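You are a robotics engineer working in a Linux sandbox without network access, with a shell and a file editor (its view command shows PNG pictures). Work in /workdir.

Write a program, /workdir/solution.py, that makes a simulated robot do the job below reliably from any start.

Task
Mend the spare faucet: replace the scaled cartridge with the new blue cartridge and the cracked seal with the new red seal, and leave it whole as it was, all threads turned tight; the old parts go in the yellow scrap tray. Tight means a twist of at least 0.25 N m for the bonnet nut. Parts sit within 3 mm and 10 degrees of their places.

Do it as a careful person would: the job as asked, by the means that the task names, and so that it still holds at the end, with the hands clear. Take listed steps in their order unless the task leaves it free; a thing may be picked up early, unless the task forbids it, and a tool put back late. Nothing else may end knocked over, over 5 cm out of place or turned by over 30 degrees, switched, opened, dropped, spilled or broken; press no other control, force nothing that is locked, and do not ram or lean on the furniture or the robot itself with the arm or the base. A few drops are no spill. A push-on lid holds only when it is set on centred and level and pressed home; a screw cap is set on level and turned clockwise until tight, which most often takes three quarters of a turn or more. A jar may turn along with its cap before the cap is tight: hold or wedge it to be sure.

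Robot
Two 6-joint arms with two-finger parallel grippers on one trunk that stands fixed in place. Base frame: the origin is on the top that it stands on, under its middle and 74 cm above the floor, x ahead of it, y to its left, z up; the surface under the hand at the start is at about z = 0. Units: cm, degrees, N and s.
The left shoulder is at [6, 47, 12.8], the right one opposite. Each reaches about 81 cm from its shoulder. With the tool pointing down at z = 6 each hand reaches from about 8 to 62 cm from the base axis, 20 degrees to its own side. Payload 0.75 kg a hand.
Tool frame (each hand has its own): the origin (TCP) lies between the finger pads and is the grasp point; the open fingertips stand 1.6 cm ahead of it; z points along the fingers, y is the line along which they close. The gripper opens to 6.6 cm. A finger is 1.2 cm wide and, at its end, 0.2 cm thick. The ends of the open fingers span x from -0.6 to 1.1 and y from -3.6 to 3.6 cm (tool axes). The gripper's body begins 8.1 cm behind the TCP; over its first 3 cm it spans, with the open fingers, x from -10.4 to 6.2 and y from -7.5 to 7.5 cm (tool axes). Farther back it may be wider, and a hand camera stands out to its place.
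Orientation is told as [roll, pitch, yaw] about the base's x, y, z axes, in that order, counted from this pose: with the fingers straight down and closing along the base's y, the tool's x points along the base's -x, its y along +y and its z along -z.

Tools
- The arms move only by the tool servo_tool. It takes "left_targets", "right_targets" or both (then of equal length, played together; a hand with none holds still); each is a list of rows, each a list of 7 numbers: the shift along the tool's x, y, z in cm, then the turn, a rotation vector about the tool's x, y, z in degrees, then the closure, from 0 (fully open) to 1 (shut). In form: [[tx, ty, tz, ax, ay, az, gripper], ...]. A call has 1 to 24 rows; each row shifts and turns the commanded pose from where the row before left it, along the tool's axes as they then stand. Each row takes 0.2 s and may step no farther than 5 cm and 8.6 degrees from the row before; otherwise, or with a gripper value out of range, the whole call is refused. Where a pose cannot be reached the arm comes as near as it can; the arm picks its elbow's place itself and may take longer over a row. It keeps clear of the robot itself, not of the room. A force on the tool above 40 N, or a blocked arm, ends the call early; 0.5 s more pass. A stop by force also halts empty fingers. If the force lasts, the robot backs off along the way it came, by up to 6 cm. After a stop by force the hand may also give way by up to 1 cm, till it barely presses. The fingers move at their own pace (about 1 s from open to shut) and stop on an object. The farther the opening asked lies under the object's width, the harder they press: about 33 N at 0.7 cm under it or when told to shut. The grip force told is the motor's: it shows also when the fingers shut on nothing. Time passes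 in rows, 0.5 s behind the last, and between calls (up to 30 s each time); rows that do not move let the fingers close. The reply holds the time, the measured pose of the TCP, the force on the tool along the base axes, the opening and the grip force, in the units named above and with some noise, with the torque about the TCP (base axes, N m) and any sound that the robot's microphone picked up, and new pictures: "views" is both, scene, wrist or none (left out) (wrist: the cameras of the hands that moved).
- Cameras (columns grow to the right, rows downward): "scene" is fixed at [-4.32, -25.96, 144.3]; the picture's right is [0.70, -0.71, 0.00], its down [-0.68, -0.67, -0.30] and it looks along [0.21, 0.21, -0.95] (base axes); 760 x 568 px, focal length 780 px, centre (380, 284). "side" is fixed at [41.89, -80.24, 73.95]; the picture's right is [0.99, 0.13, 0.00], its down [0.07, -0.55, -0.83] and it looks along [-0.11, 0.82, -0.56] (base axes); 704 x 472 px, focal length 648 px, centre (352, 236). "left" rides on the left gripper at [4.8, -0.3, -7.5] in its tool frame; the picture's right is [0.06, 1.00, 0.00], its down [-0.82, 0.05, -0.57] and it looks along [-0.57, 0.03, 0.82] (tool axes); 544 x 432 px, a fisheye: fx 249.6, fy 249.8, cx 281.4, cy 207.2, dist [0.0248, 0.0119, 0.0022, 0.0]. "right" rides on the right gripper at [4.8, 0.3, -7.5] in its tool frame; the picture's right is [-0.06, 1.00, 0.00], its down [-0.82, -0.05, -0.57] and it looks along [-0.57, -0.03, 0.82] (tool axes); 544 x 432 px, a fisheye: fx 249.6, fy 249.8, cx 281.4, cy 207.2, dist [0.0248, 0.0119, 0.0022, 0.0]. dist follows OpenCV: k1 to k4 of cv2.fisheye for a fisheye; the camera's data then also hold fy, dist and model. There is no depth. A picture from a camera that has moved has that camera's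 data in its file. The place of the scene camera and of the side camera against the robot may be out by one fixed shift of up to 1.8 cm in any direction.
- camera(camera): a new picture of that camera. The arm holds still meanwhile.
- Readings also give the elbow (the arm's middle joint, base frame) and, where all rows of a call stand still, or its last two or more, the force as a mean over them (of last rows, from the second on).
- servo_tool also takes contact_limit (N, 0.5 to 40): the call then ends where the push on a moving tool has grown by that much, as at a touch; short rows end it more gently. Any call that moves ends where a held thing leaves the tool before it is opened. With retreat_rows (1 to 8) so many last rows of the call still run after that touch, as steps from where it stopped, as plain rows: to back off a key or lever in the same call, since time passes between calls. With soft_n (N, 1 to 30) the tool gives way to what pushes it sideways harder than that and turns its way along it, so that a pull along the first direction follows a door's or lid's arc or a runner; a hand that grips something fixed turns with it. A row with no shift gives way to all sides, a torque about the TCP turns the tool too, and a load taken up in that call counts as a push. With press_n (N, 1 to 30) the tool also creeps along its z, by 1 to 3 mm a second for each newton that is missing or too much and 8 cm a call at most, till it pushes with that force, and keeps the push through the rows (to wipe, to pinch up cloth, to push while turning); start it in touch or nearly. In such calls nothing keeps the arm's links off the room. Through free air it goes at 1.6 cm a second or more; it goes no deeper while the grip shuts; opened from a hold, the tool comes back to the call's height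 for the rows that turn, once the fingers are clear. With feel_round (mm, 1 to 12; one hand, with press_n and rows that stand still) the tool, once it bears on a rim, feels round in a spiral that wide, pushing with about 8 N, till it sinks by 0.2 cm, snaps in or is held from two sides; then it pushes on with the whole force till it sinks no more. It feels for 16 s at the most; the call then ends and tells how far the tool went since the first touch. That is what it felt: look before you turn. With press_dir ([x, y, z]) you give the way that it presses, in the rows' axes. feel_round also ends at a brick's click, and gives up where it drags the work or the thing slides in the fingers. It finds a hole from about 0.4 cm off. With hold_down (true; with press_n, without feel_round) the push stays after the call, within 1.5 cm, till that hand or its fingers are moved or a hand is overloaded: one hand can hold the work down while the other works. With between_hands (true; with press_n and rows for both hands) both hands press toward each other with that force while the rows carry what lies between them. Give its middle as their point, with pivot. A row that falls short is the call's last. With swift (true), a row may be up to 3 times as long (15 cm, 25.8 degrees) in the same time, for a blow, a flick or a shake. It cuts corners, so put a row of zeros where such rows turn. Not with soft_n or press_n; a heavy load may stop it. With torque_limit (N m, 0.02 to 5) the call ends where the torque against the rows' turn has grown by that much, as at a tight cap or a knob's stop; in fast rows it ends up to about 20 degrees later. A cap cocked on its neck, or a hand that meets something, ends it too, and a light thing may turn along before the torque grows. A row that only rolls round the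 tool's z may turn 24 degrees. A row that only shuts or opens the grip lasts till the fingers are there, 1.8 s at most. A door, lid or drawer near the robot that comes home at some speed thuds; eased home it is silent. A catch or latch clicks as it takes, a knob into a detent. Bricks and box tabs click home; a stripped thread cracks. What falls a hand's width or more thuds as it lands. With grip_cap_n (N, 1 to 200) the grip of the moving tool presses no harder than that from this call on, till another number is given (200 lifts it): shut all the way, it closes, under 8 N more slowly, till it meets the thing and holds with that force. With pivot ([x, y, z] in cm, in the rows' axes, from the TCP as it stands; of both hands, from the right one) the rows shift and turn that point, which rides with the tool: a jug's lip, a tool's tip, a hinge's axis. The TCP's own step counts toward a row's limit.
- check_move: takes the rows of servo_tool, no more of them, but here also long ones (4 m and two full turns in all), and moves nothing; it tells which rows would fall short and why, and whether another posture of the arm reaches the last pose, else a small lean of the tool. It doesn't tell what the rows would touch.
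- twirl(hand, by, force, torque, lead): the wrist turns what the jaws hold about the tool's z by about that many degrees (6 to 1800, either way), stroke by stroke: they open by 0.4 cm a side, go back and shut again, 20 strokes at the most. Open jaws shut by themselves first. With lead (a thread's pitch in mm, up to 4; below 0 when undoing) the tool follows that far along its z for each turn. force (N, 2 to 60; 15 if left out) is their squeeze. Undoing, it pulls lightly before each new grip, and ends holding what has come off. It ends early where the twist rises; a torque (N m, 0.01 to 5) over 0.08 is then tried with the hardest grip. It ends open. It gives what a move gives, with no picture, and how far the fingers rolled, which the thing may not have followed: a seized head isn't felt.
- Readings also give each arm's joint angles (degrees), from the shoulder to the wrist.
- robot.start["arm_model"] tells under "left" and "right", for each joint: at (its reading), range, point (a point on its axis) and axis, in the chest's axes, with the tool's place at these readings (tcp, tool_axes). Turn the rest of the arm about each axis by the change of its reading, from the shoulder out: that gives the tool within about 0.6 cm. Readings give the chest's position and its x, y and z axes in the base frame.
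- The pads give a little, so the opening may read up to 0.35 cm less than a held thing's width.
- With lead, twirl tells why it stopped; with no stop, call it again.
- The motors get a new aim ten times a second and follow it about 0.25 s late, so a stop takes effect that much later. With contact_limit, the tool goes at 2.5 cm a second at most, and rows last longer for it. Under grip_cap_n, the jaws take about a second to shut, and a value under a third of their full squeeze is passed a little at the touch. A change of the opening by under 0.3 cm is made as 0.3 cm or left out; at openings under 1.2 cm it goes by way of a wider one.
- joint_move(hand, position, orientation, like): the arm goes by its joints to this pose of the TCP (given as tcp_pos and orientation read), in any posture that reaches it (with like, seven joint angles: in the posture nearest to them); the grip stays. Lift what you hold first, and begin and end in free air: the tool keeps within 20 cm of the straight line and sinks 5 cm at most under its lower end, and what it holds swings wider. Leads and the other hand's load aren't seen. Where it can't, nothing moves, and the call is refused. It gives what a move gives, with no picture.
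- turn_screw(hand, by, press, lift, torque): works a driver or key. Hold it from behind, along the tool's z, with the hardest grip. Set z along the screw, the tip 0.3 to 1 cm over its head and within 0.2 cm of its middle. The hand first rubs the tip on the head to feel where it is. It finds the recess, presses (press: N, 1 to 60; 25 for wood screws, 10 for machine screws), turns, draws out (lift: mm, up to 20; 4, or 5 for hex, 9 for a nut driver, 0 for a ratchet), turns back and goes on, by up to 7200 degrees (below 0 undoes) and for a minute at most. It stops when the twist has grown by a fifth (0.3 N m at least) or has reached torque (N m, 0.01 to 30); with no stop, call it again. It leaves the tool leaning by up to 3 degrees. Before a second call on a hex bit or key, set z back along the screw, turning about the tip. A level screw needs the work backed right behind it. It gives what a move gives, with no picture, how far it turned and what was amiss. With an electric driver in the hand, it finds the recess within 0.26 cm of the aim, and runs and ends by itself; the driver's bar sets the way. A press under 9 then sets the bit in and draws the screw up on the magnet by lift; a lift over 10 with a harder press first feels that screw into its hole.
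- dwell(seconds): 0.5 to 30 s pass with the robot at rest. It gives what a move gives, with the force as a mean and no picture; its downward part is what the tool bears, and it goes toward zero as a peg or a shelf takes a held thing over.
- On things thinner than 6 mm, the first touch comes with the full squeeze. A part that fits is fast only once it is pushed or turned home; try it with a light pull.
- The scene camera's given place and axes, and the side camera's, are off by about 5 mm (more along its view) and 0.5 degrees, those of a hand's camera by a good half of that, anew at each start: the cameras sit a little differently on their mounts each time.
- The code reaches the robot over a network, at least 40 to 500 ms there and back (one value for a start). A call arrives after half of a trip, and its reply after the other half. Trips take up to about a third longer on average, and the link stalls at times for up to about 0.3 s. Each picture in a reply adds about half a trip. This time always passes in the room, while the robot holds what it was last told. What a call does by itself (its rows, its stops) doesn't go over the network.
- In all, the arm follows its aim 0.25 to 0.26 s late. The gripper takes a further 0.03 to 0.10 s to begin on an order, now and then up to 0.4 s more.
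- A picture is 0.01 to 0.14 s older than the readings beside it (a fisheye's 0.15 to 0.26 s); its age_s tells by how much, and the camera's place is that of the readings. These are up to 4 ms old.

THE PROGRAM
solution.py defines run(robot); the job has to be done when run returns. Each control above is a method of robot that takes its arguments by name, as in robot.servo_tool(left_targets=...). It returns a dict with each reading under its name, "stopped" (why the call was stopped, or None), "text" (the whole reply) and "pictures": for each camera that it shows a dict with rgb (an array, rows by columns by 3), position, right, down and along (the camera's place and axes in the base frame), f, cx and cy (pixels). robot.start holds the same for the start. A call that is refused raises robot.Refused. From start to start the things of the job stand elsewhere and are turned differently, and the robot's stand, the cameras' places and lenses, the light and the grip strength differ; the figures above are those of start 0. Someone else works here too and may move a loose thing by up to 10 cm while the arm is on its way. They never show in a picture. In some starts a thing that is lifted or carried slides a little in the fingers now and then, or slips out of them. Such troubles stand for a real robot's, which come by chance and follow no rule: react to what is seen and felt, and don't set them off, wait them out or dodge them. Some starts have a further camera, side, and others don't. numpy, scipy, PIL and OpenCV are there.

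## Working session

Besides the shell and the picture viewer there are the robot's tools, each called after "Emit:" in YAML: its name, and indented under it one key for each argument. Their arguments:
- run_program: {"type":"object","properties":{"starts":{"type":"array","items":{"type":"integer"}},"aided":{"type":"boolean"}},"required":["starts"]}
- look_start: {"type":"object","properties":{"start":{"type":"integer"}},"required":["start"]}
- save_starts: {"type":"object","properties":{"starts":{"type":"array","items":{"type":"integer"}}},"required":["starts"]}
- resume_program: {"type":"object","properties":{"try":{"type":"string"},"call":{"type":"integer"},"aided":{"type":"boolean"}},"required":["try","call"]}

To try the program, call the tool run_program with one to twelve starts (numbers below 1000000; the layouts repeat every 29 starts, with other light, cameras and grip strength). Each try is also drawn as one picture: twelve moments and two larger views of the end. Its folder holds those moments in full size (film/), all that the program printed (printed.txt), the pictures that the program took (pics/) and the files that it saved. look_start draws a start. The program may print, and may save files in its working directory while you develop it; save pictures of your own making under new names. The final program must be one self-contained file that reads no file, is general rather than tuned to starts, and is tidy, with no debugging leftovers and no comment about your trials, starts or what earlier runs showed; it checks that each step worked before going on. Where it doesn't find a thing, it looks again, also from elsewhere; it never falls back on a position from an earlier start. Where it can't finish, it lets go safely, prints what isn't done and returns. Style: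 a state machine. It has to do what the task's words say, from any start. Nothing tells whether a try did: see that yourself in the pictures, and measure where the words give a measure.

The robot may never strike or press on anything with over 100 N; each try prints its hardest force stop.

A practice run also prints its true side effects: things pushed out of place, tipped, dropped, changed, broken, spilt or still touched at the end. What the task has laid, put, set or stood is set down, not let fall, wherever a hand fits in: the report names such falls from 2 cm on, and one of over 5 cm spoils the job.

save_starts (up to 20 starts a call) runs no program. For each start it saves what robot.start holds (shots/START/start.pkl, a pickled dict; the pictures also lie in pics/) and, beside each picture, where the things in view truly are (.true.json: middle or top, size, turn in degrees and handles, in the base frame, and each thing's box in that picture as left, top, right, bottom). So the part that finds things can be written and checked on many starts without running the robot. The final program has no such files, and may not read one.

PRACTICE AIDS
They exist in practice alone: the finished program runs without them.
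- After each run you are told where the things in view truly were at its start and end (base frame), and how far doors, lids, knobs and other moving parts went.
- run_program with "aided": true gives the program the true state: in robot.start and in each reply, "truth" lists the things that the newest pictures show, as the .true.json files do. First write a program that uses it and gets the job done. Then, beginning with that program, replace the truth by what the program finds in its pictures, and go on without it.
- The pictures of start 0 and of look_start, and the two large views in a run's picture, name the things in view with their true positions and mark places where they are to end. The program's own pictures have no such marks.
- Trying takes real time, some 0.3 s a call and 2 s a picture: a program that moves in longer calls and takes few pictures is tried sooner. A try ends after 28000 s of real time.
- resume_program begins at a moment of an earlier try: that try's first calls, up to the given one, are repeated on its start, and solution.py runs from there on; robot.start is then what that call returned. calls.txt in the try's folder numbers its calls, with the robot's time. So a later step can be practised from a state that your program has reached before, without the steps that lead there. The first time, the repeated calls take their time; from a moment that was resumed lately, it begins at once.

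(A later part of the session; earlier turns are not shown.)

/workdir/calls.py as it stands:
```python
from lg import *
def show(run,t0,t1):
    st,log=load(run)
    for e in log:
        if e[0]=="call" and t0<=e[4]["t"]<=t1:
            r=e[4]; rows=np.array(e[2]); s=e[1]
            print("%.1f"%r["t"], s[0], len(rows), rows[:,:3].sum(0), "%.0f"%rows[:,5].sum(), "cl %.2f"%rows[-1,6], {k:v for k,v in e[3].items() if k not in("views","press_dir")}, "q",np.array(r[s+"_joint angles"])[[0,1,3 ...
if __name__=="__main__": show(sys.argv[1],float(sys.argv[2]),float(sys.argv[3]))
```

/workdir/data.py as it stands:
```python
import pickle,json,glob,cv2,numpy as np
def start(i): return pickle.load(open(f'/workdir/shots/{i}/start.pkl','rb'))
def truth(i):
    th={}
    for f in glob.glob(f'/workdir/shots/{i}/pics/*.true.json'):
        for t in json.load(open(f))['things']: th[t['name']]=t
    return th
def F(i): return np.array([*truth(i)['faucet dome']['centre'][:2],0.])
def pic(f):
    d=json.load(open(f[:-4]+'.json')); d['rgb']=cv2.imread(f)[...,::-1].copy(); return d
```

```bash
cd /workdir; cat src/c_board.py; cat fake.py | head -150
```

```text
# ---------------------------------------------------------------- the board and the faucet's slab as landmarks
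# The work frame is the board's, with its origin on the table under the faucet's place.
# Boxes are (x from, x to, y from, y to, top).

BOARD = (-11.45, 15.43, -29.0, 29.0, 0.87)
SLAB = (-9.98, 7.0, -7.48, 7.48, 3.67)
COLUMN = (-2.8, 2.8, -2.8, 2.8, 14.0)
SPOUT = (-9.0, 0.0, -1.3, 1.3, 9.4)


def box_rim(box, spacing):
    """Points along a box's top edges, with their outward normals."""
    x0, x1, y0, y1, top = box
    corners = np.array([[x0, y0, top], [x1, y0, top], [x1, y1, top], [x0, y1, top]])
    points, normals = [], []
    for a, b in zip(corners, np.roll(corners, -1, 0)):
        length = np.linalg.norm(b - a)
        t = np.linspace(0.6, length - 0.6, int(length / spacing))[:, None] / length
        points.append(a + t * (b - a))
        normals.append(np.tile(np.cross(b - a, UP) / length, (len(t), 1)))
    return np.vstack(points), np.vstack(normals)


BOARD_RIM, SLAB_RIM = box_rim(BOARD, 0.6), box_rim(SLAB, 0.35)


def behind_box(box, points, eye, foot=0.0, margin=0.4):
    ray = eye - points
    ray = np.where(np.abs(ray) < 1e-6, 1e-6, ray)
    a = (vec(box[0] - margin, box[2] - margin, foot) - points) / ray
    b = (vec(box[1] + margin, box[3] + margin, box[4] + margin / 2) - points) / ray
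    enter, leave = np.minimum(a, b).max(-1), np.maximum(a, b).min(-1)
    return (enter < leave) & (leave > 0)


def landmark_edges(eye, faucet, cover=Solid()):
    """Edges seen from `eye`: points, normals that leave the wood, and 0 for the board's outline,
    1 for the slab against the wood, 2 for the slab's top against its own side."""
    points, normals = BOARD_RIM[0].copy(), BOARD_RIM[1]
    points[((eye - points) * normals).sum(1) > 0, 2] = -0.04
    seen = ~behind_box(SLAB, faucet.local(points), faucet.local(eye))
    top, out = faucet.place(SLAB_RIM[0]), SLAB_RIM[1] @ faucet.R.T
    facing = ((eye - top) * out).sum(1) / (eye[2] - SLAB[4])
    ground = top + (top - eye) * (SLAB[4] - BOARD[4]) / (eye[2] - SLAB[4])
    clear = ((facing < -0.02) & (ground[:, 0] > BOARD[0] + 0.4) & (ground[:, 0] < BOARD[1] - 0.4)) | (facing > 0.15)
    top[facing > 0, 2] += 0.11
    kind = np.r_[np.zeros(seen.sum()), np.where(facing[clear] > 0, 2, 1)]
    points, normals = np.vstack([points[seen], top[clear]]), np.vstack([normals[seen], -out[clear]])
    sight = faucet.local(points), faucet.local(eye)
    free = ~behind_box(COLUMN, *sight, 0, 0.2) & ~behind_box(SPOUT, *sight, 6, 0.2) & ~cover.hides(points, eye)
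    return points[free], normals[free], kind[free]


def contrast(view, shade, inner, outer):
    """How much stronger a shade is at the inner pixels than at the outer ones: the mean along the last axis, 1 at most."""
    maps = np.dstack([shade, view.lit * view.clear])
    inner, outer = sample(maps, inner), sample(maps, outer)
    return (np.clip((inner[..., 0] - outer[..., 0]) / 0.15, -1, 1) * inner[..., 1] * outer[..., 1]).mean(-1)


def place_outline(view, shade, points, normals, placings):
    """The pose, near one of the placings (x, y, yaw), at which an outline best bounds a shade, and how well."""
    def pixels(X):
        flat = (X[:, 0] + 1j * X[:, 1]) * np.exp(1j * np.radians(placings[:, 2:])) + placings[:, :1] + 1j * placings[:, 1:2]
        return view.project(np.dstack([flat.real, flat.imag, np.broadcast_to(X[:, 2], flat.shape)]))

    for margin in (1.5, 0.9, 0.5):
        score = contrast(view, shade, pixels(points - margin * normals), pixels(points + margin * normals))
        best = placings[score > score.max() - 0.01]
        best = best[np.linalg.norm(best - best.mean(0), axis=1).argmin()]
        placings = best + margin * grid(*[np.linspace(-1.2, 1.2, 11)] * 3) * [1, 1, 60 / level_length(points).max()]
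    return upright(best[0], best[1], 0, best[2]), score.max()


def find_board(view):
    """The work frame as a fixed camera sees it."""
    points, normals = np.vstack([BOARD_RIM[0], SLAB_RIM[0]])[::6], np.vstack([BOARD_RIM[1], -SLAB_RIM[1]])[::6]
    return place_outline(view, view.warmth, points, normals, grid(np.arange(15, 55, 1.5), np.arange(-30, 30, 1.5), np.arange(-20, 21, 5)))


def find_slab(view, faucet):
    """The faucet's pose, looked for widely about the given one."""
    placings = vec(*faucet.p[:2], faucet.yaw) + grid(np.arange(-12, 12.1, 1.2), np.arange(-12, 12.1, 1.2), np.arange(-32, 33, 8))
    return place_outline(view, view.warmth, SLAB_RIM[0][::4], -SLAB_RIM[1][::4], placings)


def find_tray(view):
    _, green, blue = cv2.split(view.soft)
    placings = grid(np.arange(-14, 18, 1.2), np.arange(-6, 42, 1.2), np.arange(-90, 90, 15))
    return place_outline(view, 0.6 * (green - blue) / (green + blue + 20), *box_rim((-4.8, 4.8, -6.3, 6.3, 2.8), 1.0), placings)


def turned_to_landmarks(view, faucet):
    """The view's pose, turned by up to ten degrees about each axis so that the wood's outline fits."""
    points, normals, kind = landmark_edges(view.pose.p, faucet)
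    points, normals = points[kind < 2][::3], normals[kind < 2][::3]
    normal, (uv, slope) = view.edge_frame(points, np.cross(normals, UP), normals)[1], view.slope(points)
    slope = np.cross(slope, (points - view.pose.p)[:, None])
    turns = np.radians(grid(*[np.arange(-10.5, 10.6, 1.5)] * 3))
    moved = uv + (turns @ slope.reshape(-1, 3).T).reshape(len(turns), -1, 2)
    return view.pose.changed(np.r_[0, 0, 0, turns[contrast(view, view.warmth, moved - 6 * normal, moved + 6 * normal).argmax()]])


def trace_landmarks(view, uv, normal, kind, reach):
    """How far along its normal each edge is seen from its pixel, and whether it is seen at all."""
    steps = np.arange(-reach - 5, reach + 5.1)
    warmth, lit = profiles(view.warmth, uv, normal, steps), profiles(view.lit, uv, normal, steps) > 0.99
    shade = -0.4 * np.log(profiles(view.soft, uv, normal, steps)[..., 2] + 15)
    level = np.where(kind[:, None] == 2, shade, warmth)
    lit |= (kind[:, None] == 2) & lit[:, -1:]
    drop = (level[:, 3:-7] + level[:, 2:-8] - level[:, 7:-3] - level[:, 8:-2]) / 2
    drop *= lit[:, 1:-9] & lit[:, 5:-5] & lit[:, 9:-1]
    best = (np.minimum(drop, 0.25) + 0.2 * drop - 0.02 * np.abs(steps[5:-5]) / reach).argmax(1)
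    offset = steps[5:-5][best]
    fine = np.arange(-5, 5.1, 0.5)
    colour = profiles(view.rgb, uv + offset[:, None] * normal, normal, fine)
    ground = colour[:, -3:, 0].sum(1) / (colour[:, -3:, 2].sum(1) + 1)
    level = np.where(kind[:, None] == 0, colour[..., 0] - ground[:, None] * colour[..., 2], -colour[..., 2])
    offset = offset + peak_centre((level[:, :-2] - level[:, 2:]) * np.exp(-fine[1:-1] ** 2 / 32), fine[1:-1])
    return offset, (drop[np.arange(len(drop)), best] > 0.06) & (sample(view.clear, uv) > 0.5)


def fit_landmarks(view, spread, faucet, cover=Solid()):
    """Fits the camera's pose, whose covariance is `spread`, and the faucet's to the landmarks. Returns both poses,
    what the picture tells about the first (inverse covariance) and how many points of each kind fit."""
    given, stood = view.pose, faucet
    prior = np.diag(np.r_[np.zeros(6), 1 / vec(0.2, 0.2, np.radians(1.0)) ** 2])
    own = np.zeros((9, 9))
    own[:6, :6] = np.linalg.inv(spread)
    view = view.posed(turned_to_landmarks(view, faucet) if np.diag(spread)[3:].max() > np.radians(2.2) ** 2 else given)
    for reach in (12, 6, 3):
        points, normals, kind = landmark_edges(view.pose.p, faucet, cover)
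        uv, normal, gain = view.edge_frame(points, np.cross(normals, UP), normals)
        offset, seen = trace_landmarks(view, uv, normal, kind, reach)
        points, normal, gain, kind = points[seen], normal[seen], gain[seen], kind[seen]
        found, on_slab, loose = uv[seen] + offset[seen, None] * normal, kind[:, None] > 0, faucet.local(points)
        J = np.c_[-gain, np.cross(gain, points - view.pose.p), on_slab * np.c_[gain[:, :2], np.cross(points - faucet.p, gain)[:, 2]]]
        for scale in reach / vec(2, 3, 4):
            miss = ((found - view.project(np.where(on_slab, faucet.place(loose), points))) * normal).sum(1)
            weight = np.where(kind == 0, 0.3, 0.15) / (1 + (miss / max(scale, 1.0)) ** 2) ** 2
            told, moved = J.T @ (J * weight[:, None]) + prior, faucet.change_from(stood)[[0, 1, 5]]
            step = np.linalg.solve(told + own, J.T @ (weight * miss) - (prior + own) @ np.r_[view.pose.change_from(given), moved])
            view.pose, faucet = view.pose.changed(step[:6]), faucet.changed(vec(*step[6:8], 0, 0, 0, step[8]))
    told = told[:6, :6] - told[:6, 6:] @ np.linalg.solve(told[6:, 6:], told[6:, :6])
    return view.pose, faucet, told, np.bincount(kind[np.abs(miss) < 1.2].astype(int), minlength=3)
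"""Kinematic stand-in with perfect sight, for dry runs: catches crashes, unreachable poses, lack of room, bad rows."""
import numpy as np, os, sys, json, importlib.util, io, time, traceback
from scipy.spatial.transform import Rotation as Rot
import data
class Refused(Exception): pass
class Fake:
    Refused=Refused
    def __init__(s,i,L,seed=None):
        s.L=L; s.start=data.start(i); T=data.truth(i); s.F=data.F(i); s.notes=[]
        s.kin={h:L.Kinematics(s.start,h) for h in ('left','right')}; s.q={h:s.kin[h].home.copy() for h in s.kin}
        s.c={h:s.kin[h].forward(s.q[h])[0] for h in s.kin}; s.w={h:6.6 for h in s.kin}; s.t=0; s.n=0; s.pics=0
        s.b=b=L.Bench(); b.tray.where,b.tray.pose='loose',L.upright(8,20.5,.87); b.seal.where,b.seal.pose='loose',L.upright(-4,-24,1.7)
        c=[t for n,t in T.items() if 'blue cart' in n][0]; p=np.array(c['centre'])-s.F; s.rng=np.random.RandomState(seed or 0); s.seed=seed
        b.cartridge.where='loose'
        yaw=c['yaw']+90 if seed is None else s.rng.uniform(0,360)
        b.cartridge.pose=L.upright(p[0],p[1],c['foot_top_z'][0],yaw) if c['tilt']<5 else L.Pose(p+[3.75,0,0],L.rot_z(180)@L.rot_y(90)@L.rot_z(70))
        s.held={h:None for h in s.kin}; s.turns=0.; s.heard=''; s.takes=0; s.drop=((seed//10)%100,seed%10) if (seed or 0)>=1000 else None
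    def tool(s,h): return s.kin[h].forward(s.q[h])[0].plus(-s.F)
    def world(s,part):
        if part.where=='hand': return s.tool([h for h in s.held if s.held[h] is part][0])@part.pose
        return s.b.pose_of(part)
    def twin(s,part): return [p for p in s.b.parts if p.name==part.name][0]
    def rep(s,views=None,stopped=None):
        r=dict(s.start); r['t']=round(s.t,1); r['text']=s.heard; s.heard=''; r['stopped']=stopped; s.n+=1
        for h in s.kin:
            p,R=s.kin[h].forward(s.q[h])[0]; r[h+'_tcp_pos']=list(p); r[h+'_orientation']=list(Rot.from_matrix(R@np.diag([-1,1,-1])).as_euler('xyz',degrees=True))
            r[h+'_joint angles']=list(np.degrees(np.insert(s.q[h],2,0))); r[h+'_width']=s.w[h]
        s.pics+=bool(views); return r
    def say(s,*a):
        a=' '.join(str(x) for x in a)
        if not s.notes or s.notes[-1][:22]!=a[:22]: s.notes.append(a); s.L.dbg('!!!',a)
    def lands(s,part):
        if part.where=='loose' and min(abs(part.pose.tilt-t) for t in (0,11,90,180))>4: s.say('TILTED',part.name,part.pose.tilt)
        if part.where=='loose': part.pose=part.pose.plus((s.floor(part,part.pose)-part.pose.place(part.solid.edges[:,:3])[:,2].min())*s.L.UP)
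    def floor(s,part,pose):
        if np.hypot(*pose.p[:2])<1.5: return 10.9 if part is s.b.nut else part.seat
        return s.b.ground(pose.place(part.middle),part)
    def servo_tool(s,left_targets=None,right_targets=None,views=None,**k):
        L,b=s.L,s.b; h,rows=('left',left_targets) if left_targets else ('right',right_targets); stopped=None
        assert 1<=len(rows)<=24; json.dumps([rows,k])
        if k.get('press_n',0)>20: s.heard='heard: snap'
        for r in rows:
            assert np.linalg.norm(r[:3])<=5 and np.linalg.norm(r[3:6])<=(24 if r[3]==r[4]==0 else 8.6) and 0<=r[6]<=1,r
            s.c[h]=goal=s.c[h]@L.Pose(np.array(r[:3]),L.rot(np.radians(r[3:6]))); part=s.held[h]; s.t+=.2
            if part and r[6]<.99:
                pose=s.world(part); s.held[h]=None; on=np.hypot(*pose.p[:2])<1; low=pose.place(part.points)[:,2].min()-s.floor(part,pose)
                if low>.4: s.say('dropped',part.name,low)
                if on and part.symmetry and abs(L.wrap(pose.yaw))>8: s.say('WRONG YAW',part.name,pose.yaw)
                part.where,part.pose=('faucet',L.upright(z=pose.p[2])) if on else ('loose',pose); s.lands(part); part=None
            if part is b.nut and np.hypot(*s.world(part).p[:2])<1 and s.world(part).p[2]<11 and abs(r[5])>.5 and r[3]==0:
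                s.turns=min(s.turns-r[5]/360,4.4)
                if s.turns<0 and 'torque_limit' in k: s.turns=0; stopped='torque'; s.c[h]=s.kin[h].forward(s.q[h])[0]; break
                part.pose=(s.tool(h).inverse()@s.world(part).at_height(10.3+s.turns*.6/4.4))
            elif part:
                pose=goal.plus(-s.F)@part.pose; low=pose.place(part.points)[:,2].min()-s.floor(part,pose)
                if part is b.nut and s.turns<4.39: goal=goal.at_height(s.tool(h).p[2])
                elif low<0: goal=goal.plus(-low*L.UP)
            s.q[h],m=s.kin[h].inverse(goal,s.q[h]); lim=s.kin[h].limits
            if m>0.5 or s.q[h][0]>np.radians(76) or (s.q[h]<lim[:,0]).any() or (s.q[h]>lim[:,1]).any(): s.say('short',h,round(m,2),(goal.p-s.F).round(1),np.degrees(s.q[h]).round())
            if abs(np.degrees(s.q[h][4]))<7: s.say('singular',h,(goal.p-s.F).round(1),np.degrees(s.q[h]).round())
            t=s.tool(h)
            if not part:
                s.w[h]=6.6*(1-r[6])
                if r[6]>.99:
                    best=[]
                    for p in b.parts[:-1]:
                        if p.where in('faucet','loose'):
                            x,y,z=t.local(b.pose_of(p).place(p.solid.edges[:,:3])).T; m=(z<1.62)&(z>-1.1)&(x>-.16-.2*(1.62-z))&(x<.876+.075*(1.62-z))&(abs(y)<3.3)
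                            if m.sum()>2: best.append((round(np.ptp(y[m]),2),-b.parts.index(p),p))
                    if best: w,_,p=max(best); p.pose,p.where=t.inverse()@b.pose_of(p),'hand'; s.held[h]=p; s.w[h]=w-.06; s.takes+=1
            elif s.drop and s.takes==s.drop[0] and s.world(part).p[2]>5 and np.hypot(*s.world(part).p[:2])>9:
                st=part.stances(); st=st[s.drop[1]%len(st)]; c=s.world(part).p; things=b.obstacles()
                for _ in range(300):
                    q=c+s.rng.uniform(-9,9,3); pose=L.upright(q[0],q[1],b.ground(q),s.rng.uniform(0,360))@st
                    if np.linalg.norm(pose.place(part.points)[:,None,:2]-things[:,:2],axis=-1).min()>1 and not L.inside(L.SLAB,q,-2): break
                part.where,part.pose=('loose',pose); s.held[h]=None; s.w[h]=0; s.drop=None; s.say('SLIP',part.name,pose.p.round(),round(pose.tilt)); s.c[h]=s.kin[h].forward(s.q[h])[0]; stopped='left the tool'; break
            for p in b.at('loose')+b.at('faucet')+[None]:
                pts=b.pose_of(p).place(p.points) if p else np.vstack([L.BODY.edges[::29,:3],L.SLAB_RIM[0]])
                near=np.abs(t.local(pts)[:,1])<s.w[h]/2+.25; near&=t.local(pts)[:,2]>-5
                if (~near).any() and L.clearance(t,s.w[h],pts[~near])<.01 and not (p and p.where=='faucet' and np.hypot(*t.p[:2])<1.5): s.say('hand hits',p.name if p else 'body',t.p.round(1))
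                if part and np.hypot(*s.world(part).p[:2])>.6 and np.linalg.norm(s.world(part).place(part.points)[:,None]-pts,axis=-1).min()<.3 and not (p is b.tray and b.in_tray(s.world(part).p,1.5)): s.say('load hits',p.name if p else 'body',t.p.round(1))
            if (t.place(L.HAND_BODY)@[1,0,-.35]).max()>19.5: s.say('leaflet',t.p.round(1),(t.place(L.HAND_BODY)@[1,0,-.35]).max())
            if t.place(np.vstack([L.HAND_CORNERS,L.FINGERTIPS*[1,.5,1]]))[:,2].min()<-.1: s.say('floor',t.p.round(1))
        s.t+=0.6+.2*bool(views); return s.rep(views,stopped)
    def camera(s,camera): s.t+=0.3; return s.rep(True)
    def check_move(s,**k):
        s.t+=.2; rows=list(k.values())[0]; assert len(rows)<=24; return dict(text='fine')
def load(i,seed):
    sp=importlib.util.spec_from_file_location('sol',os.environ.get('SOL','/workdir/solution.py')); L=importlib.util.module_from_spec(sp); sp.loader.exec_module(L)
    L.Arm.FRICTION=np.zeros(6)+1e-4; L.dump=lambda r:None; f=Fake(i,L,seed); L.START=1; B=L.Bench
    class V:
        def __init__(s,p=None): s.pose=L.upright(); s.marks=np.ones(3)*50
        def posed(s,p): return s
    L.View=V; L.find_board=lambda v:(L.upright(*f.F),.9); L.Arm.look=lambda s,p=None:V(); L.logged=lambda *a:None
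    B.sight_faucet=lambda s,v,c=None:True
    def loose(s,v,part,slack=.5):
        t=f.twin(part); w=f.world(t)
        if np.linalg.norm(w.p-part.pose.p)>1.5: return False
        part.pose=part.pose.plus(w.p-part.pose.p); return True
    B.sight_loose=loose
    def held(s,v,arm): arm.held.pose=L.Pose(f.twin(arm.held).pose.p,arm.held.pose.R)
    B.sight_held=held
    B.sight_lug=lambda s,v,pose:.5*round(np.cos(np.radians(pose.yaw-f.world(f.b.cartridge).yaw)))
    B.gauge=lambda s,v,part,*a,**k:(f.world(f.twin(part)).p[2],.6*(np.hypot(*f.world(f.twin(part)).p[:2])<1))
    B.tinted_spots=lambda s,v,part:[f.world(f.twin(part)).place(L.UP*2)]
    def search(s,v,part,c,r):
        w=f.world(f.twin(part)); ok=L.level_length(w.place(part.middle)-c)<r+.5
        return (w@L.upright(yaw=-90*(w.yaw%360//90)) if part.symmetry==90 and w.tilt<5 else w),.6*ok
    B.search=search
    def tray(s,v): s.tray.where,s.tray.pose='loose',f.b.tray.pose; return True
    B.search_tray=tray
    return L,f
def one(a):
    i,seed=(int(a),None) if ':' not in a else [int(x) for x in a.split(':')]
    L,f=load(i,seed); out=io.StringIO(); L.DBG[:]=[out]; t0=time.process_time(); so=sys.stdout; sys.stdout=pr=io.StringIO()
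    L.run(f); sys.stdout=so; open('/tmp/fake_%s.txt'%a,'w').write(out.getvalue())
    park=[l.split('[')[1].split(']')[0].split()[:2]+[l.split('] ')[1].split()[0]] for l in out.getvalue().splitlines() if l.startswith('== down')]
    return '@@ %s t %.0f calls %d pics %d cpu %.0f | %s | %s | %s'%(a,f.t,f.n,f.pics,time.process_time()-t0,' '.join('%.0f,%.0f%s'%(float(x),float(y),h) for x,y,h in park),pr.getvalue().strip().replace('\n',' / ')[-330:].replace('The faucet is mended.','OK'),f.notes[:5] or '')
if __name__=='__main__':
    os.environ['OMP_NUM_THREADS']='1'
    from multiprocessing import Pool
    for r in Pool(min(os.cpu_count(),8)).imap(one,sys.argv[1:]): print(r,flush=True)
```

```bash
cd /workdir; for d in runs/008_start*; do echo "=== $d"; awk '/^###### scrap_seal/{on=1} /^###### scrap_cart/{on=0} on' $d/dbg.txt | grep -E "^== (seiz|grip|took|pinch|pull)|TROUBLE|gauge scaled" | head -8 | cut -c1-120; done; grep -n "def scrap_seal" -A28 old/src_008/g_job.py
```

```text
=== runs/008_start0
== seized cracked seal t 191.2 #103 l [ 0.04 -0.13 13.89] h-52 l13 w 2.94 F [-4.6, 4.5, -0.3] 0.0
  gauge scaled cartridge 0.43 [ 0.04 -0.07  9.27] tilt 2.2 T [0.05 0.2  9.6 ] 1/0
== seized cracked seal t 207.8 #115 l [ 0.22 -0.22 13.94] h-51 l13 w 2.94 F [0.6, -0.7, 3.9] -0.02
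  gauge scaled cartridge 0.39 [ 0.04 -0.05  9.28] tilt 1.9 T [0.05 0.19 9.6 ] 2/1
== seized cracked seal t 221.6 #125 l [ 0.13 -0.27 14.37] h-51 l14 w 2.88 F [-4.3, 4.5, -0.3] 0.0
  gauge scaled cartridge 0.37 [-0.  -0.   8.4] tilt 0.1 T [0.05 0.09 8.5 ] 2/0
== pulled off t 226.4 #127 l [ 0.1  -0.18 19.18] h-51 l14 w 2.88 F [1.9, -0.9, -5.1] -0.01
=== runs/008_start15
== seized cracked seal t 157.2 #97 l [ 0.2  -0.29 14.11] h-51 l13 w 2.95 F [-3.1, 3.2, -0.7] 0.03
  gauge scaled cartridge 0.51 [ 0.05 -0.05  9.17] tilt 2.0 T [-0.05  0.1   9.5 ] 1/0
== seized cracked seal t 170.1 #109 l [ 0.07 -0.27 14.27] h-51 l13 w 2.9 F [-3.5, 4.3, 0.5] 0.0
  gauge scaled cartridge 0.55 [ 0.03 -0.01  8.38] tilt 0.5 T [-0.05 -0.    8.5 ] 1/0
== pulled off t 174.2 #111 l [-0.   -0.38 19.11] h-52 l14 w 2.9 F [0.9, -1.0, -6.0] 0.06
=== runs/008_start17
== seized cracked seal t 157.9 #94 l [ 0.05 -0.34 14.11] h-62 l14 w 2.92 F [4.8, -6.4, -0.8] -0.02
  gauge scaled cartridge 0.51 [ 0.02 -0.02  8.35] tilt 0.7 T [-0.05  0.    8.5 ] 0/0
== pulled off t 162.0 #96 l [-0.08 -0.07 19.37] h-62 l14 w 2.9 F [0.6, 0.0, -5.9] 0.01
=== runs/008_start2
== seized cracked seal t 163.6 #102 l [ 0.19 -0.5  14.34] h-59 l21 w 2.88 F [6.6, -11.0, 1.0] -0.04
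TROUBLE scrap_seal the cracked seal slipped from the hand
TROUBLE scrap_seal the cracked seal is not seen in the tray
== seized cracked seal t 178.3 #114 l [ 0.28 -0.37 14.16] h-59 l22 w 2.91 F [-3.5, 6.3, -0.4] 0.04
  gauge scaled cartridge 0.49 [ 0.05 -0.01  9.88] tilt 1.5 T [ 0.25 -0.3   9.9 ] -1/1
== seized cracked seal t 189.6 #124 l [ 0.17 -0.32 14.72] h-59 l22 w 1.8 F [4.9, -8.2, -0.1] -0.01
== seized cracked seal t 195.4 #130 l [ 0.27 -0.29 14.21] h-59 l23 w 2.91 F [0.3, -0.9, -0.3] -0.02
  gauge scaled cartridge 0.53 [ 0.02 -0.03  9.53] tilt 1.3 T [ 0.15 -0.39  9.6 ] -3/0
=== runs/008_start20
== seized cracked seal t 153.2 #88 l [-0.06 -0.31 14.2 ] h-63 l13 w 2.91 F [-4.7, 11.1, -0.5] -0.03
  gauge scaled cartridge 0.56 [ 0.01 -0.01  8.36] tilt 0.7 T [-0.05 -0.    8.5 ] 1/0
== pulled off t 157.3 #90 l [-0.12 -0.18 18.64] h-63 l12 w 2.91 F [0.4, 0.8, -5.3] 0.0
=== runs/008_start23
== seized cracked seal t 165.2 #87 l [-0.15  0.34 14.23] h-64 l29 w 2.91 F [3.8, -6.9, 0.6] 0.01
  gauge scaled cartridge 0.48 [-0.01 -0.02  9.7 ] tilt 0.6 T [-0.05 -0.09  9.7 ] -2/1
== seized cracked seal t 176.2 #95 l [-0.08  0.25 14.24] h-64 l29 w 2.91 F [-3.9, 9.5, 0.5] 0.02
  gauge scaled cartridge 0.51 [-0.    0.    9.52] tilt 0.4 T [-0.05  0.01  9.6 ] -3/0
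== seized cracked seal t 188.2 #104 l [-0.02  0.36 14.44] h-64 l29 w 2.86 F [-3.4, 7.5, -0.3] -0.02
  gauge scaled cartridge 0.62 [ 0.05 -0.01  8.43] tilt 0.7 T [0.05 0.01 8.5 ] -3/0
== pulled off t 192.9 #106 l [-0.1   0.42 18.8 ] h-64 l29 w 2.86 F [-9.1, 19.3, -6.2] -0.01
=== runs/008_start26
== seized cracked seal t 180.0 #99 l [ 0.03 -0.16 13.9 ] h-63 l13 w 2.92 F [5.6, -10.4, 0.3] 0.0
  gauge scaled cartridge 0.59 [-0.01  0.03  9.3 ] tilt 0.6 T [-0.05  0.2   9.3 ] -1/4
== seized cracked seal t 190.5 #107 l [ 0.13 -0.19 14.04] h-63 l14 w 2.91 F [5.2, -12.0, 2.3] 0.01
  gauge scaled cartridge 0.56 [-0.01  0.02  9.36] tilt 0.3 T [-0.05  0.11  9.3 ] -5/1
== seized cracked seal t 201.6 #115 l [ 0.12 -0.31 14.2 ] h-63 l14 w 2.91 F [0.1, -1.4, 3.3] -0.02
  gauge scaled cartridge 0.40 [-0.01  0.04  9.82] tilt 0.9 T [-0.15  0.32 10.  ] -7/6
== seized cracked seal t 212.7 #123 l [ 0.17 -0.26 14.47] h-63 l14 w 2.86 F [1.1, -2.1, 5.0] 0.01
TROUBLE scrap_seal the cracked seal slipped from the hand
=== runs/008_start3
== seized cracked seal t 180.9 #91 l [ 0.04 -0.29 13.96] h-55 l13 w 2.92 F [5.6, -8.3, 0.3] 0.01
  gauge scaled cartridge 0.42 [ 0.02 -0.06  9.31] tilt 1.6 T [-0.05  0.1   9.6 ] 0/1
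== seized cracked seal t 195.0 #101 l [ 0.19 -0.24 14.24] h-55 l14 w 2.88 F [-0.7, 2.0, 1.6] -0.02
  gauge scaled cartridge 0.42 [ 0.02 -0.02  8.39] tilt 0.3 T [ 0.05 -0.    8.5 ] 1/0
== pulled off t 199.8 #103 l [ 0.12 -0.36 19.23] h-54 l14 w 2.88 F [0.6, -1.1, -4.9] -0.01
TROUBLE scrap_seal the tray is not where it was
=== runs/008_start4
== seized cracked seal t 165.9 #93 l [ 0.21 -0.2  14.25] h-55 l14 w 2.9 F [1.2, -2.9, -0.4] -0.03
  gauge scaled cartridge 0.43 [-0.01 -0.04  8.38] tilt 0.5 T [-0.05  0.    8.5 ] 0/0
== pulled off t 170.3 #95 l [ 0.33 -0.07 18.87] h-55 l14 w 2.9 F [1.2, -1.7, -4.2] 0.03
=== runs/008_start6
== seized cracked seal t 151.8 #97 l [ 0.16 -0.14 14.23] h-56 l14 w 2.9 F [2.9, -4.6, 0.1] -0.01
  gauge scaled cartridge 0.38 [-0.01 -0.03  8.37] tilt 0.5 T [0.05 0.01 8.5 ] -3/0
== pulled off t 155.9 #99 l [ 0.02 -0.06 18.96] h-56 l14 w 2.9 F [1.0, -1.8, -5.1] 0.02
=== runs/008_start8
== seized cracked seal t 197.4 #125 l [ 0.03 -0.24 14.17] h-64 l13 w 2.91 F [-4.7, 11.8, -0.3] -0.02
  gauge scaled cartridge 0.63 [ 0.   -0.02  8.35] tilt 0.9 T [-0.05  0.    8.5 ] 0/0
== pulled off t 201.4 #127 l [ 0.01 -0.22 18.43] h-65 l12 w 2.91 F [0.0, -1.0, -6.1] -0.02
=== runs/008_start9
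== seized cracked seal t 202.4 #95 l [ 0.13 -0.22 14.07] h-63 l14 w 2.92 F [7.1, -12.9, 2.5] -0.03
TROUBLE scrap_seal the cracked seal slipped from the hand
TROUBLE scrap_seal the left hand cannot get at the cracked seal
TROUBLE scrap_seal the left hand cannot get at the cracked seal
TROUBLE scrap_seal the left hand cannot get at the cracked seal
TROUBLE scrap_seal the left hand cannot get at the cracked seal
TROUBLE scrap_seal the left hand cannot get at the cracked seal
TROUBLE scrap_seal the left hand cannot get at the cracked seal
112:    def scrap_seal(self):
113-        hand, bench = self.use("left"), self.bench
114-        seal, cartridge = bench.old_seal, bench.old_cartridge
115-        if seal.where == "faucet":
116-            grasp = seal.grasp(hand.facing(), hand.lean() - 6)
117-            hand.approach(seal, grasp)
118-            for _ in range(6):
119-                hand.renew(hand.look())
120-                hand.settle(bench.pose_of(seal) @ grasp, 0.12, 0.05)
121-                if not hand.seize(seal, grasp):
122-                    grasp = grasp.plus(-0.12 * UP)
123-                    continue
124-                view = hand.raise_by(1.3, step=0.3)
125-                foot, share = bench.gauge(view, cartridge, cartridge.seat, cartridge.seat + 1.2, seal.bulk(hand.pose()))
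126-                if foot < cartridge.seat + 0.45 or share < 0.2:
127-                    break
128-                hand.sink(bench.axis() @ upright(z=seal.seat - 0.2) @ grasp)
129-                hand.release("faucet")
130-                seal.pose, grasp = upright(z=seal.seat), grasp.plus(0.12 * UP)
131-            else:
132-                raise Trouble("the cracked seal does not come off alone")
133-            hand.pull_off()
134-        self.scrap(hand, seal)
135-        return "scrap_cartridge"
136-
137-    def scrap_cartridge(self):
138-        hand, part = self.use("left"), self.bench.old_cartridge
139-        if part.where == "faucet":
140-            hand.take(part, part.grasp(-90, hand.lean()))
```

```bash
cd /workdir; python3 calls.py 010_start8 596 636 | cut -c1-230;  awk '/^###### dome_on 2/{on=1} on' runs/010_start8/dbg.txt | grep -E "^==|TROUBLE|######|gauge" | cut -c1-150 | head -30
```

```text
596.5 l 1 [ 0.07  0.15 -0.31] -0 cl 0.56 {} q [64.7 37.7 49.9 -2.8 91.2  5.9] [ 0.47  0.17 14.5 ] w 4.4 [6.3, -13.0, 6.3] 0.12 
597.3 l 1 [-0.25  0.01 -0.69] 0 cl 0.56 {} q [64.5 37.6 50.1 -2.5 91.   5.8] [ 0.47  0.17 14.51] w 4.4 [-6.5, 12.7, -7.7] 0.06 
599.2 l 2 [ 0.02 -0.07  1.68] 0 cl 0.56 {'contact_limit': 22} q [64.1 38.  49.  -2.6 90.9  5.2] [ 1.04 -0.01 14.68] w 2.88 [6.3, -13.7, 8.2] -0.01 stopped in row 2 (left hand): the held thing left the tool; the comman
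601.2 l 7 [0. 0. 0.] 0 cl 0.56 {'press_n': 28} q [64.1 35.5 53.5 -2.6 86.5  5.5] [ 1.04  0.05 14.68] w 2.88 [-1.5, 2.4, 33.3] 0.02 
602.9 l 6 [-0.33  0.12 -3.34] -0 cl 0.56 {} q [64.1 39.  46.7 -2.6 92.3  5.2] [ 1.18 -0.2  14.95] w 2.88 [-8.0, 16.9, -4.8] 0.0 
604.3 l 4 [ 0.66 -0.45 -0.14] 0 cl 0.00 {} q [64.6 39.1 48.5 -2.8 91.9  6. ] [ 0.61 -0.02 13.99] w 6.57 [9.2, -21.1, 3.6] -0.03 
605.6 l 1 [0. 0. 0.] 0 cl 0.56 {'grip_cap_n': 200} q [64.6 39.  48.8 -2.7 91.6  6. ] [ 0.61 -0.04 13.94] w 4.46 [9.3, -19.0, 2.2] 0.03 
606.4 l 1 [ 0.09  0.05 -0.91] 1 cl 0.56 {} q [64.6 38.4 49.8 -2.7 90.7  6. ] [ 0.6  -0.03 13.95] w 4.46 [10.9, -23.5, -3.8] 0.09 
607.1 l 1 [ 0.07  0.05 -0.89] 0 cl 0.56 {} q [64.6 37.9 50.5 -2.7 90.   6. ] [ 0.59 -0.02 13.95] w 4.46 [11.7, -26.1, -11.5] 0.17 
608.3 l 1 [-0.1   0.05 -1.13] 0 cl 0.56 {} q [64.6 37.9 50.6 -2.6 89.9  5.9] [ 0.6  -0.01 13.95] w 4.46 [-0.4, 1.3, 1.1] 0.01 stopped in row 1 (left hand): the force on the tool passed its limit a
609.9 l 5 [ 0.09 -0.08 -1.96] 1 cl 0.56 {} q [64.6 38.7 49.1 -2.8 91.4  6. ] [ 0.6   0.02 13.98] w 4.43 [13.3, -28.1, 0.6] 0.12 
610.7 l 1 [0. 0. 0.] 0 cl 0.56 {'grip_cap_n': 200} q [64.6 38.7 49.1 -2.8 91.4  6. ] [ 0.6  0.  14. ] w 4.43 [11.3, -24.7, -0.3] 0.12 
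611.5 l 1 [ 0.08 -0.02 -0.7 ] 0 cl 0.56 {} q [64.6 38.  50.4 -2.8 90.2  6. ] [ 0.59  0.01 14.01] w 4.43 [17.5, -33.9, 0.3] 0.14 
612.5 l 1 [-0.1   0.02 -1.18] 0 cl 0.56 {} q [64.6 37.9 50.5 -2.6 90.2  5.9] [ 0.59  0.03 14.  ] w 4.43 [0.0, 2.0, 1.5] 0.0 stopped in row 1 (left hand): the force on the tool passed its limit a
614.1 l 5 [ 0.05  0.19 -1.9 ] 0 cl 0.56 {} q [64.6 38.6 49.3 -2.8 91.3  6. ] [ 0.59  0.02 14.02] w 4.43 [12.4, -26.5, -0.9] 0.11 
615.0 l 1 [0. 0. 0.] 0 cl 0.56 {'grip_cap_n': 200} q [64.6 38.6 49.3 -2.8 91.3  6. ] [ 0.6   0.02 14.01] w 4.43 [11.4, -25.3, -0.2] 0.07 
615.7 l 1 [ 0.06 -0.11 -0.67] 0 cl 0.56 {} q [64.6 37.6 51.  -2.7 89.7  5.9] [ 0.59  0.04 14.02] w 4.43 [15.4, -33.0, -0.5] 0.14 
616.5 l 1 [-0.09  0.   -0.95] 0 cl 0.56 {} q [64.6 37.6 50.6 -3.  90.5  5.7] [ 0.6   0.22 14.23] w 4.5 [3.1, -4.6, -21.3] 0.06 
617.8 l 1 [-0.13 -0.14 -0.6 ] -1 cl 0.56 {} q [64.8 36.1 48.1 -2.9 92.3  5.7] [ 0.51  0.07 16.88] w 2.88 [2.3, -5.3, 3.2] 0.01 stopped in row 1 (left hand): the held thing left the tool; the comman
619.2 l 4 [0.04 0.01 1.96] -1 cl 0.56 {} q [64.7 37.4 49.1 -2.6 91.8  5.8] [ 0.42  0.1  15.16] w 2.88 [-8.8, 17.0, -5.2] -0.02 
620.0 l 1 [0. 0. 0.] 0 cl 0.56 {'grip_cap_n': 200} q [64.7 37.5 49.1 -2.6 91.8  5.8] [ 0.43  0.06 15.17] w 2.88 [-7.9, 16.5, -5.9] -0.03 
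620.8 l 1 [0.16 0.3  0.67] 1 cl 0.56 {} q [64.5 37.5 50.  -2.6 90.8  5.8] [ 0.6   0.08 14.7 ] w 2.88 [2.3, -5.4, 5.9] 0.01 
622.0 l 3 [ 0.01 -0.05  0.98] 0 cl 0.56 {'contact_limit': 22} q [64.6 37.8 49.5 -2.7 91.2  5.8] [ 0.6   0.08 14.69] w 2.88 [-7.0, 12.8, 5.9] 0.04 
624.0 l 7 [0. 0. 0.] 0 cl 0.56 {'press_n': 28} q [64.6 36.3 52.  -2.8 88.8  5.8] [ 0.61  0.1  14.67] w 2.88 [-3.9, 5.9, 31.0] 0.04 
625.7 l 6 [-0.22  0.13 -3.35] -0 cl 0.56 {} q [64.4 39.4 46.6 -2.7 94.3  5.6] [ 0.74  0.21 14.74] w 2.88 [-9.4, 18.0, -5.3] -0.02 
627.1 l 4 [ 0.1  -0.07 -0.36] -0 cl 0.00 {} q [64.4 39.  48.6 -3.1 91.8  5.7] [ 0.95  0.13 13.99] w 6.57 [10.3, -20.8, 3.8] 0.0 
628.6 l 1 [0. 0. 0.] 0 cl 0.56 {'grip_cap_n': 200} q [64.6 38.9 48.9 -2.9 91.5  5.9] [ 0.73 -0.   13.94] w 4.43 [9.9, -20.5, 2.4] 0.07 
629.3 l 1 [ 0.18 -0.01 -0.91] 1 cl 0.56 {} q [64.6 38.  50.4 -2.9 90.   6. ] [ 0.7   0.02 13.96] w 4.43 [14.3, -29.9, -1.0] 0.15 
630.1 l 1 [ 0.21  0.03 -0.88] 0 cl 0.56 {} q [64.6 37.8 50.7 -2.9 89.8  6. ] [ 0.69  0.03 13.98] w 4.43 [15.7, -32.4, -11.1] 0.2 
631.1 l 1 [ 0.12  0.01 -0.85] 0 cl 0.56 {} q [64.5 37.8 50.8 -2.8 89.8  6. ] [ 0.7   0.05 13.97] w 4.43 [-0.3, 2.2, 0.0] 0.02 stopped in row 1 (left hand): the force on the tool passed its limit a
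632.7 l 5 [ 0.12  0.11 -1.94] 0 cl 0.56 {} q [64.6 38.7 49.2 -2.9 91.3  6.2] [ 0.71  0.04 13.97] w 4.43 [13.4, -28.0, 0.0] 0.21 
633.6 l 1 [0. 0. 0.] 0 cl 0.56 {'grip_cap_n': 200} q [64.6 38.7 49.2 -2.9 91.3  6.2] [ 0.72  0.04 13.97] w 4.43 [11.4, -25.6, 0.1] 0.2 
634.7 l 1 [ 0.11 -0.02 -0.88] 0 cl 0.56 {} q [64.5 37.8 50.8 -2.7 89.8  6.2] [ 0.73  0.03 13.96] w 4.43 [-3.4, 5.9, -0.1] 0.0 stopped in row 1 (left hand): the force on the tool passed its limit a
###### dome_on 2 t 557.1 #374
== nodded dome t 572.9 #392 l [ 0.37  0.31 15.7 ] h-63 l18 w 4.25 F [-4.0, 11.0, -4.1] 0.0
== sunk dome t 576.5 #395 l [ 0.56  0.05 14.89] h-63 l21 w 4.25 F [-4.3, 7.6, -1.4] 0.01
== pressed {'force': 8} t 578.7 #397 l [ 0.72 -0.49 14.43] h-64 l23 w 4.19 F [2.7, -5.3, 9.3] 0.03
== pressed {'force': 12, 'feel_round': 4} t 587.4 #399 l [ 0.81 -0.61 13.95] h-64 l25 w 4.09 F [2.3, -4.4, 2.7] 0.04
== tamped dome 28 t 601.2 #410 l [ 1.04  0.05 14.68] h-63 l2 w 2.88 F [-1.5, 2.4, 33.3] 0.02
== unloaded t 602.9 #411 l [ 1.18 -0.2  14.95] h-63 l0 w 2.88 F [-8.0, 16.9, -4.8] 0.0
TROUBLE dome_on the left hand was held up
###### dome_on 3 t 608.3 #416
TROUBLE dome_on the left hand was held up
###### dome_on 4 t 612.5 #420
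TROUBLE dome_on the left hand was held up
###### dome_on 5 t 617.8 #425
== tamped dome 28 t 624.0 #430 l [ 0.61  0.1  14.67] h-63 l0 w 2.88 F [-3.9, 5.9, 31.0] 0.04
== unloaded t 625.7 #431 l [ 0.74  0.21 14.74] h-63 l2 w 2.88 F [-9.4, 18.0, -5.3] -0.02
TROUBLE dome_on the left hand was held up
###### dome_on 6 t 631.1 #436
TROUBLE dome_on the left hand was held up
###### dome_on 7 t 634.7 #439
TROUBLE dome_on the left hand was held up
```

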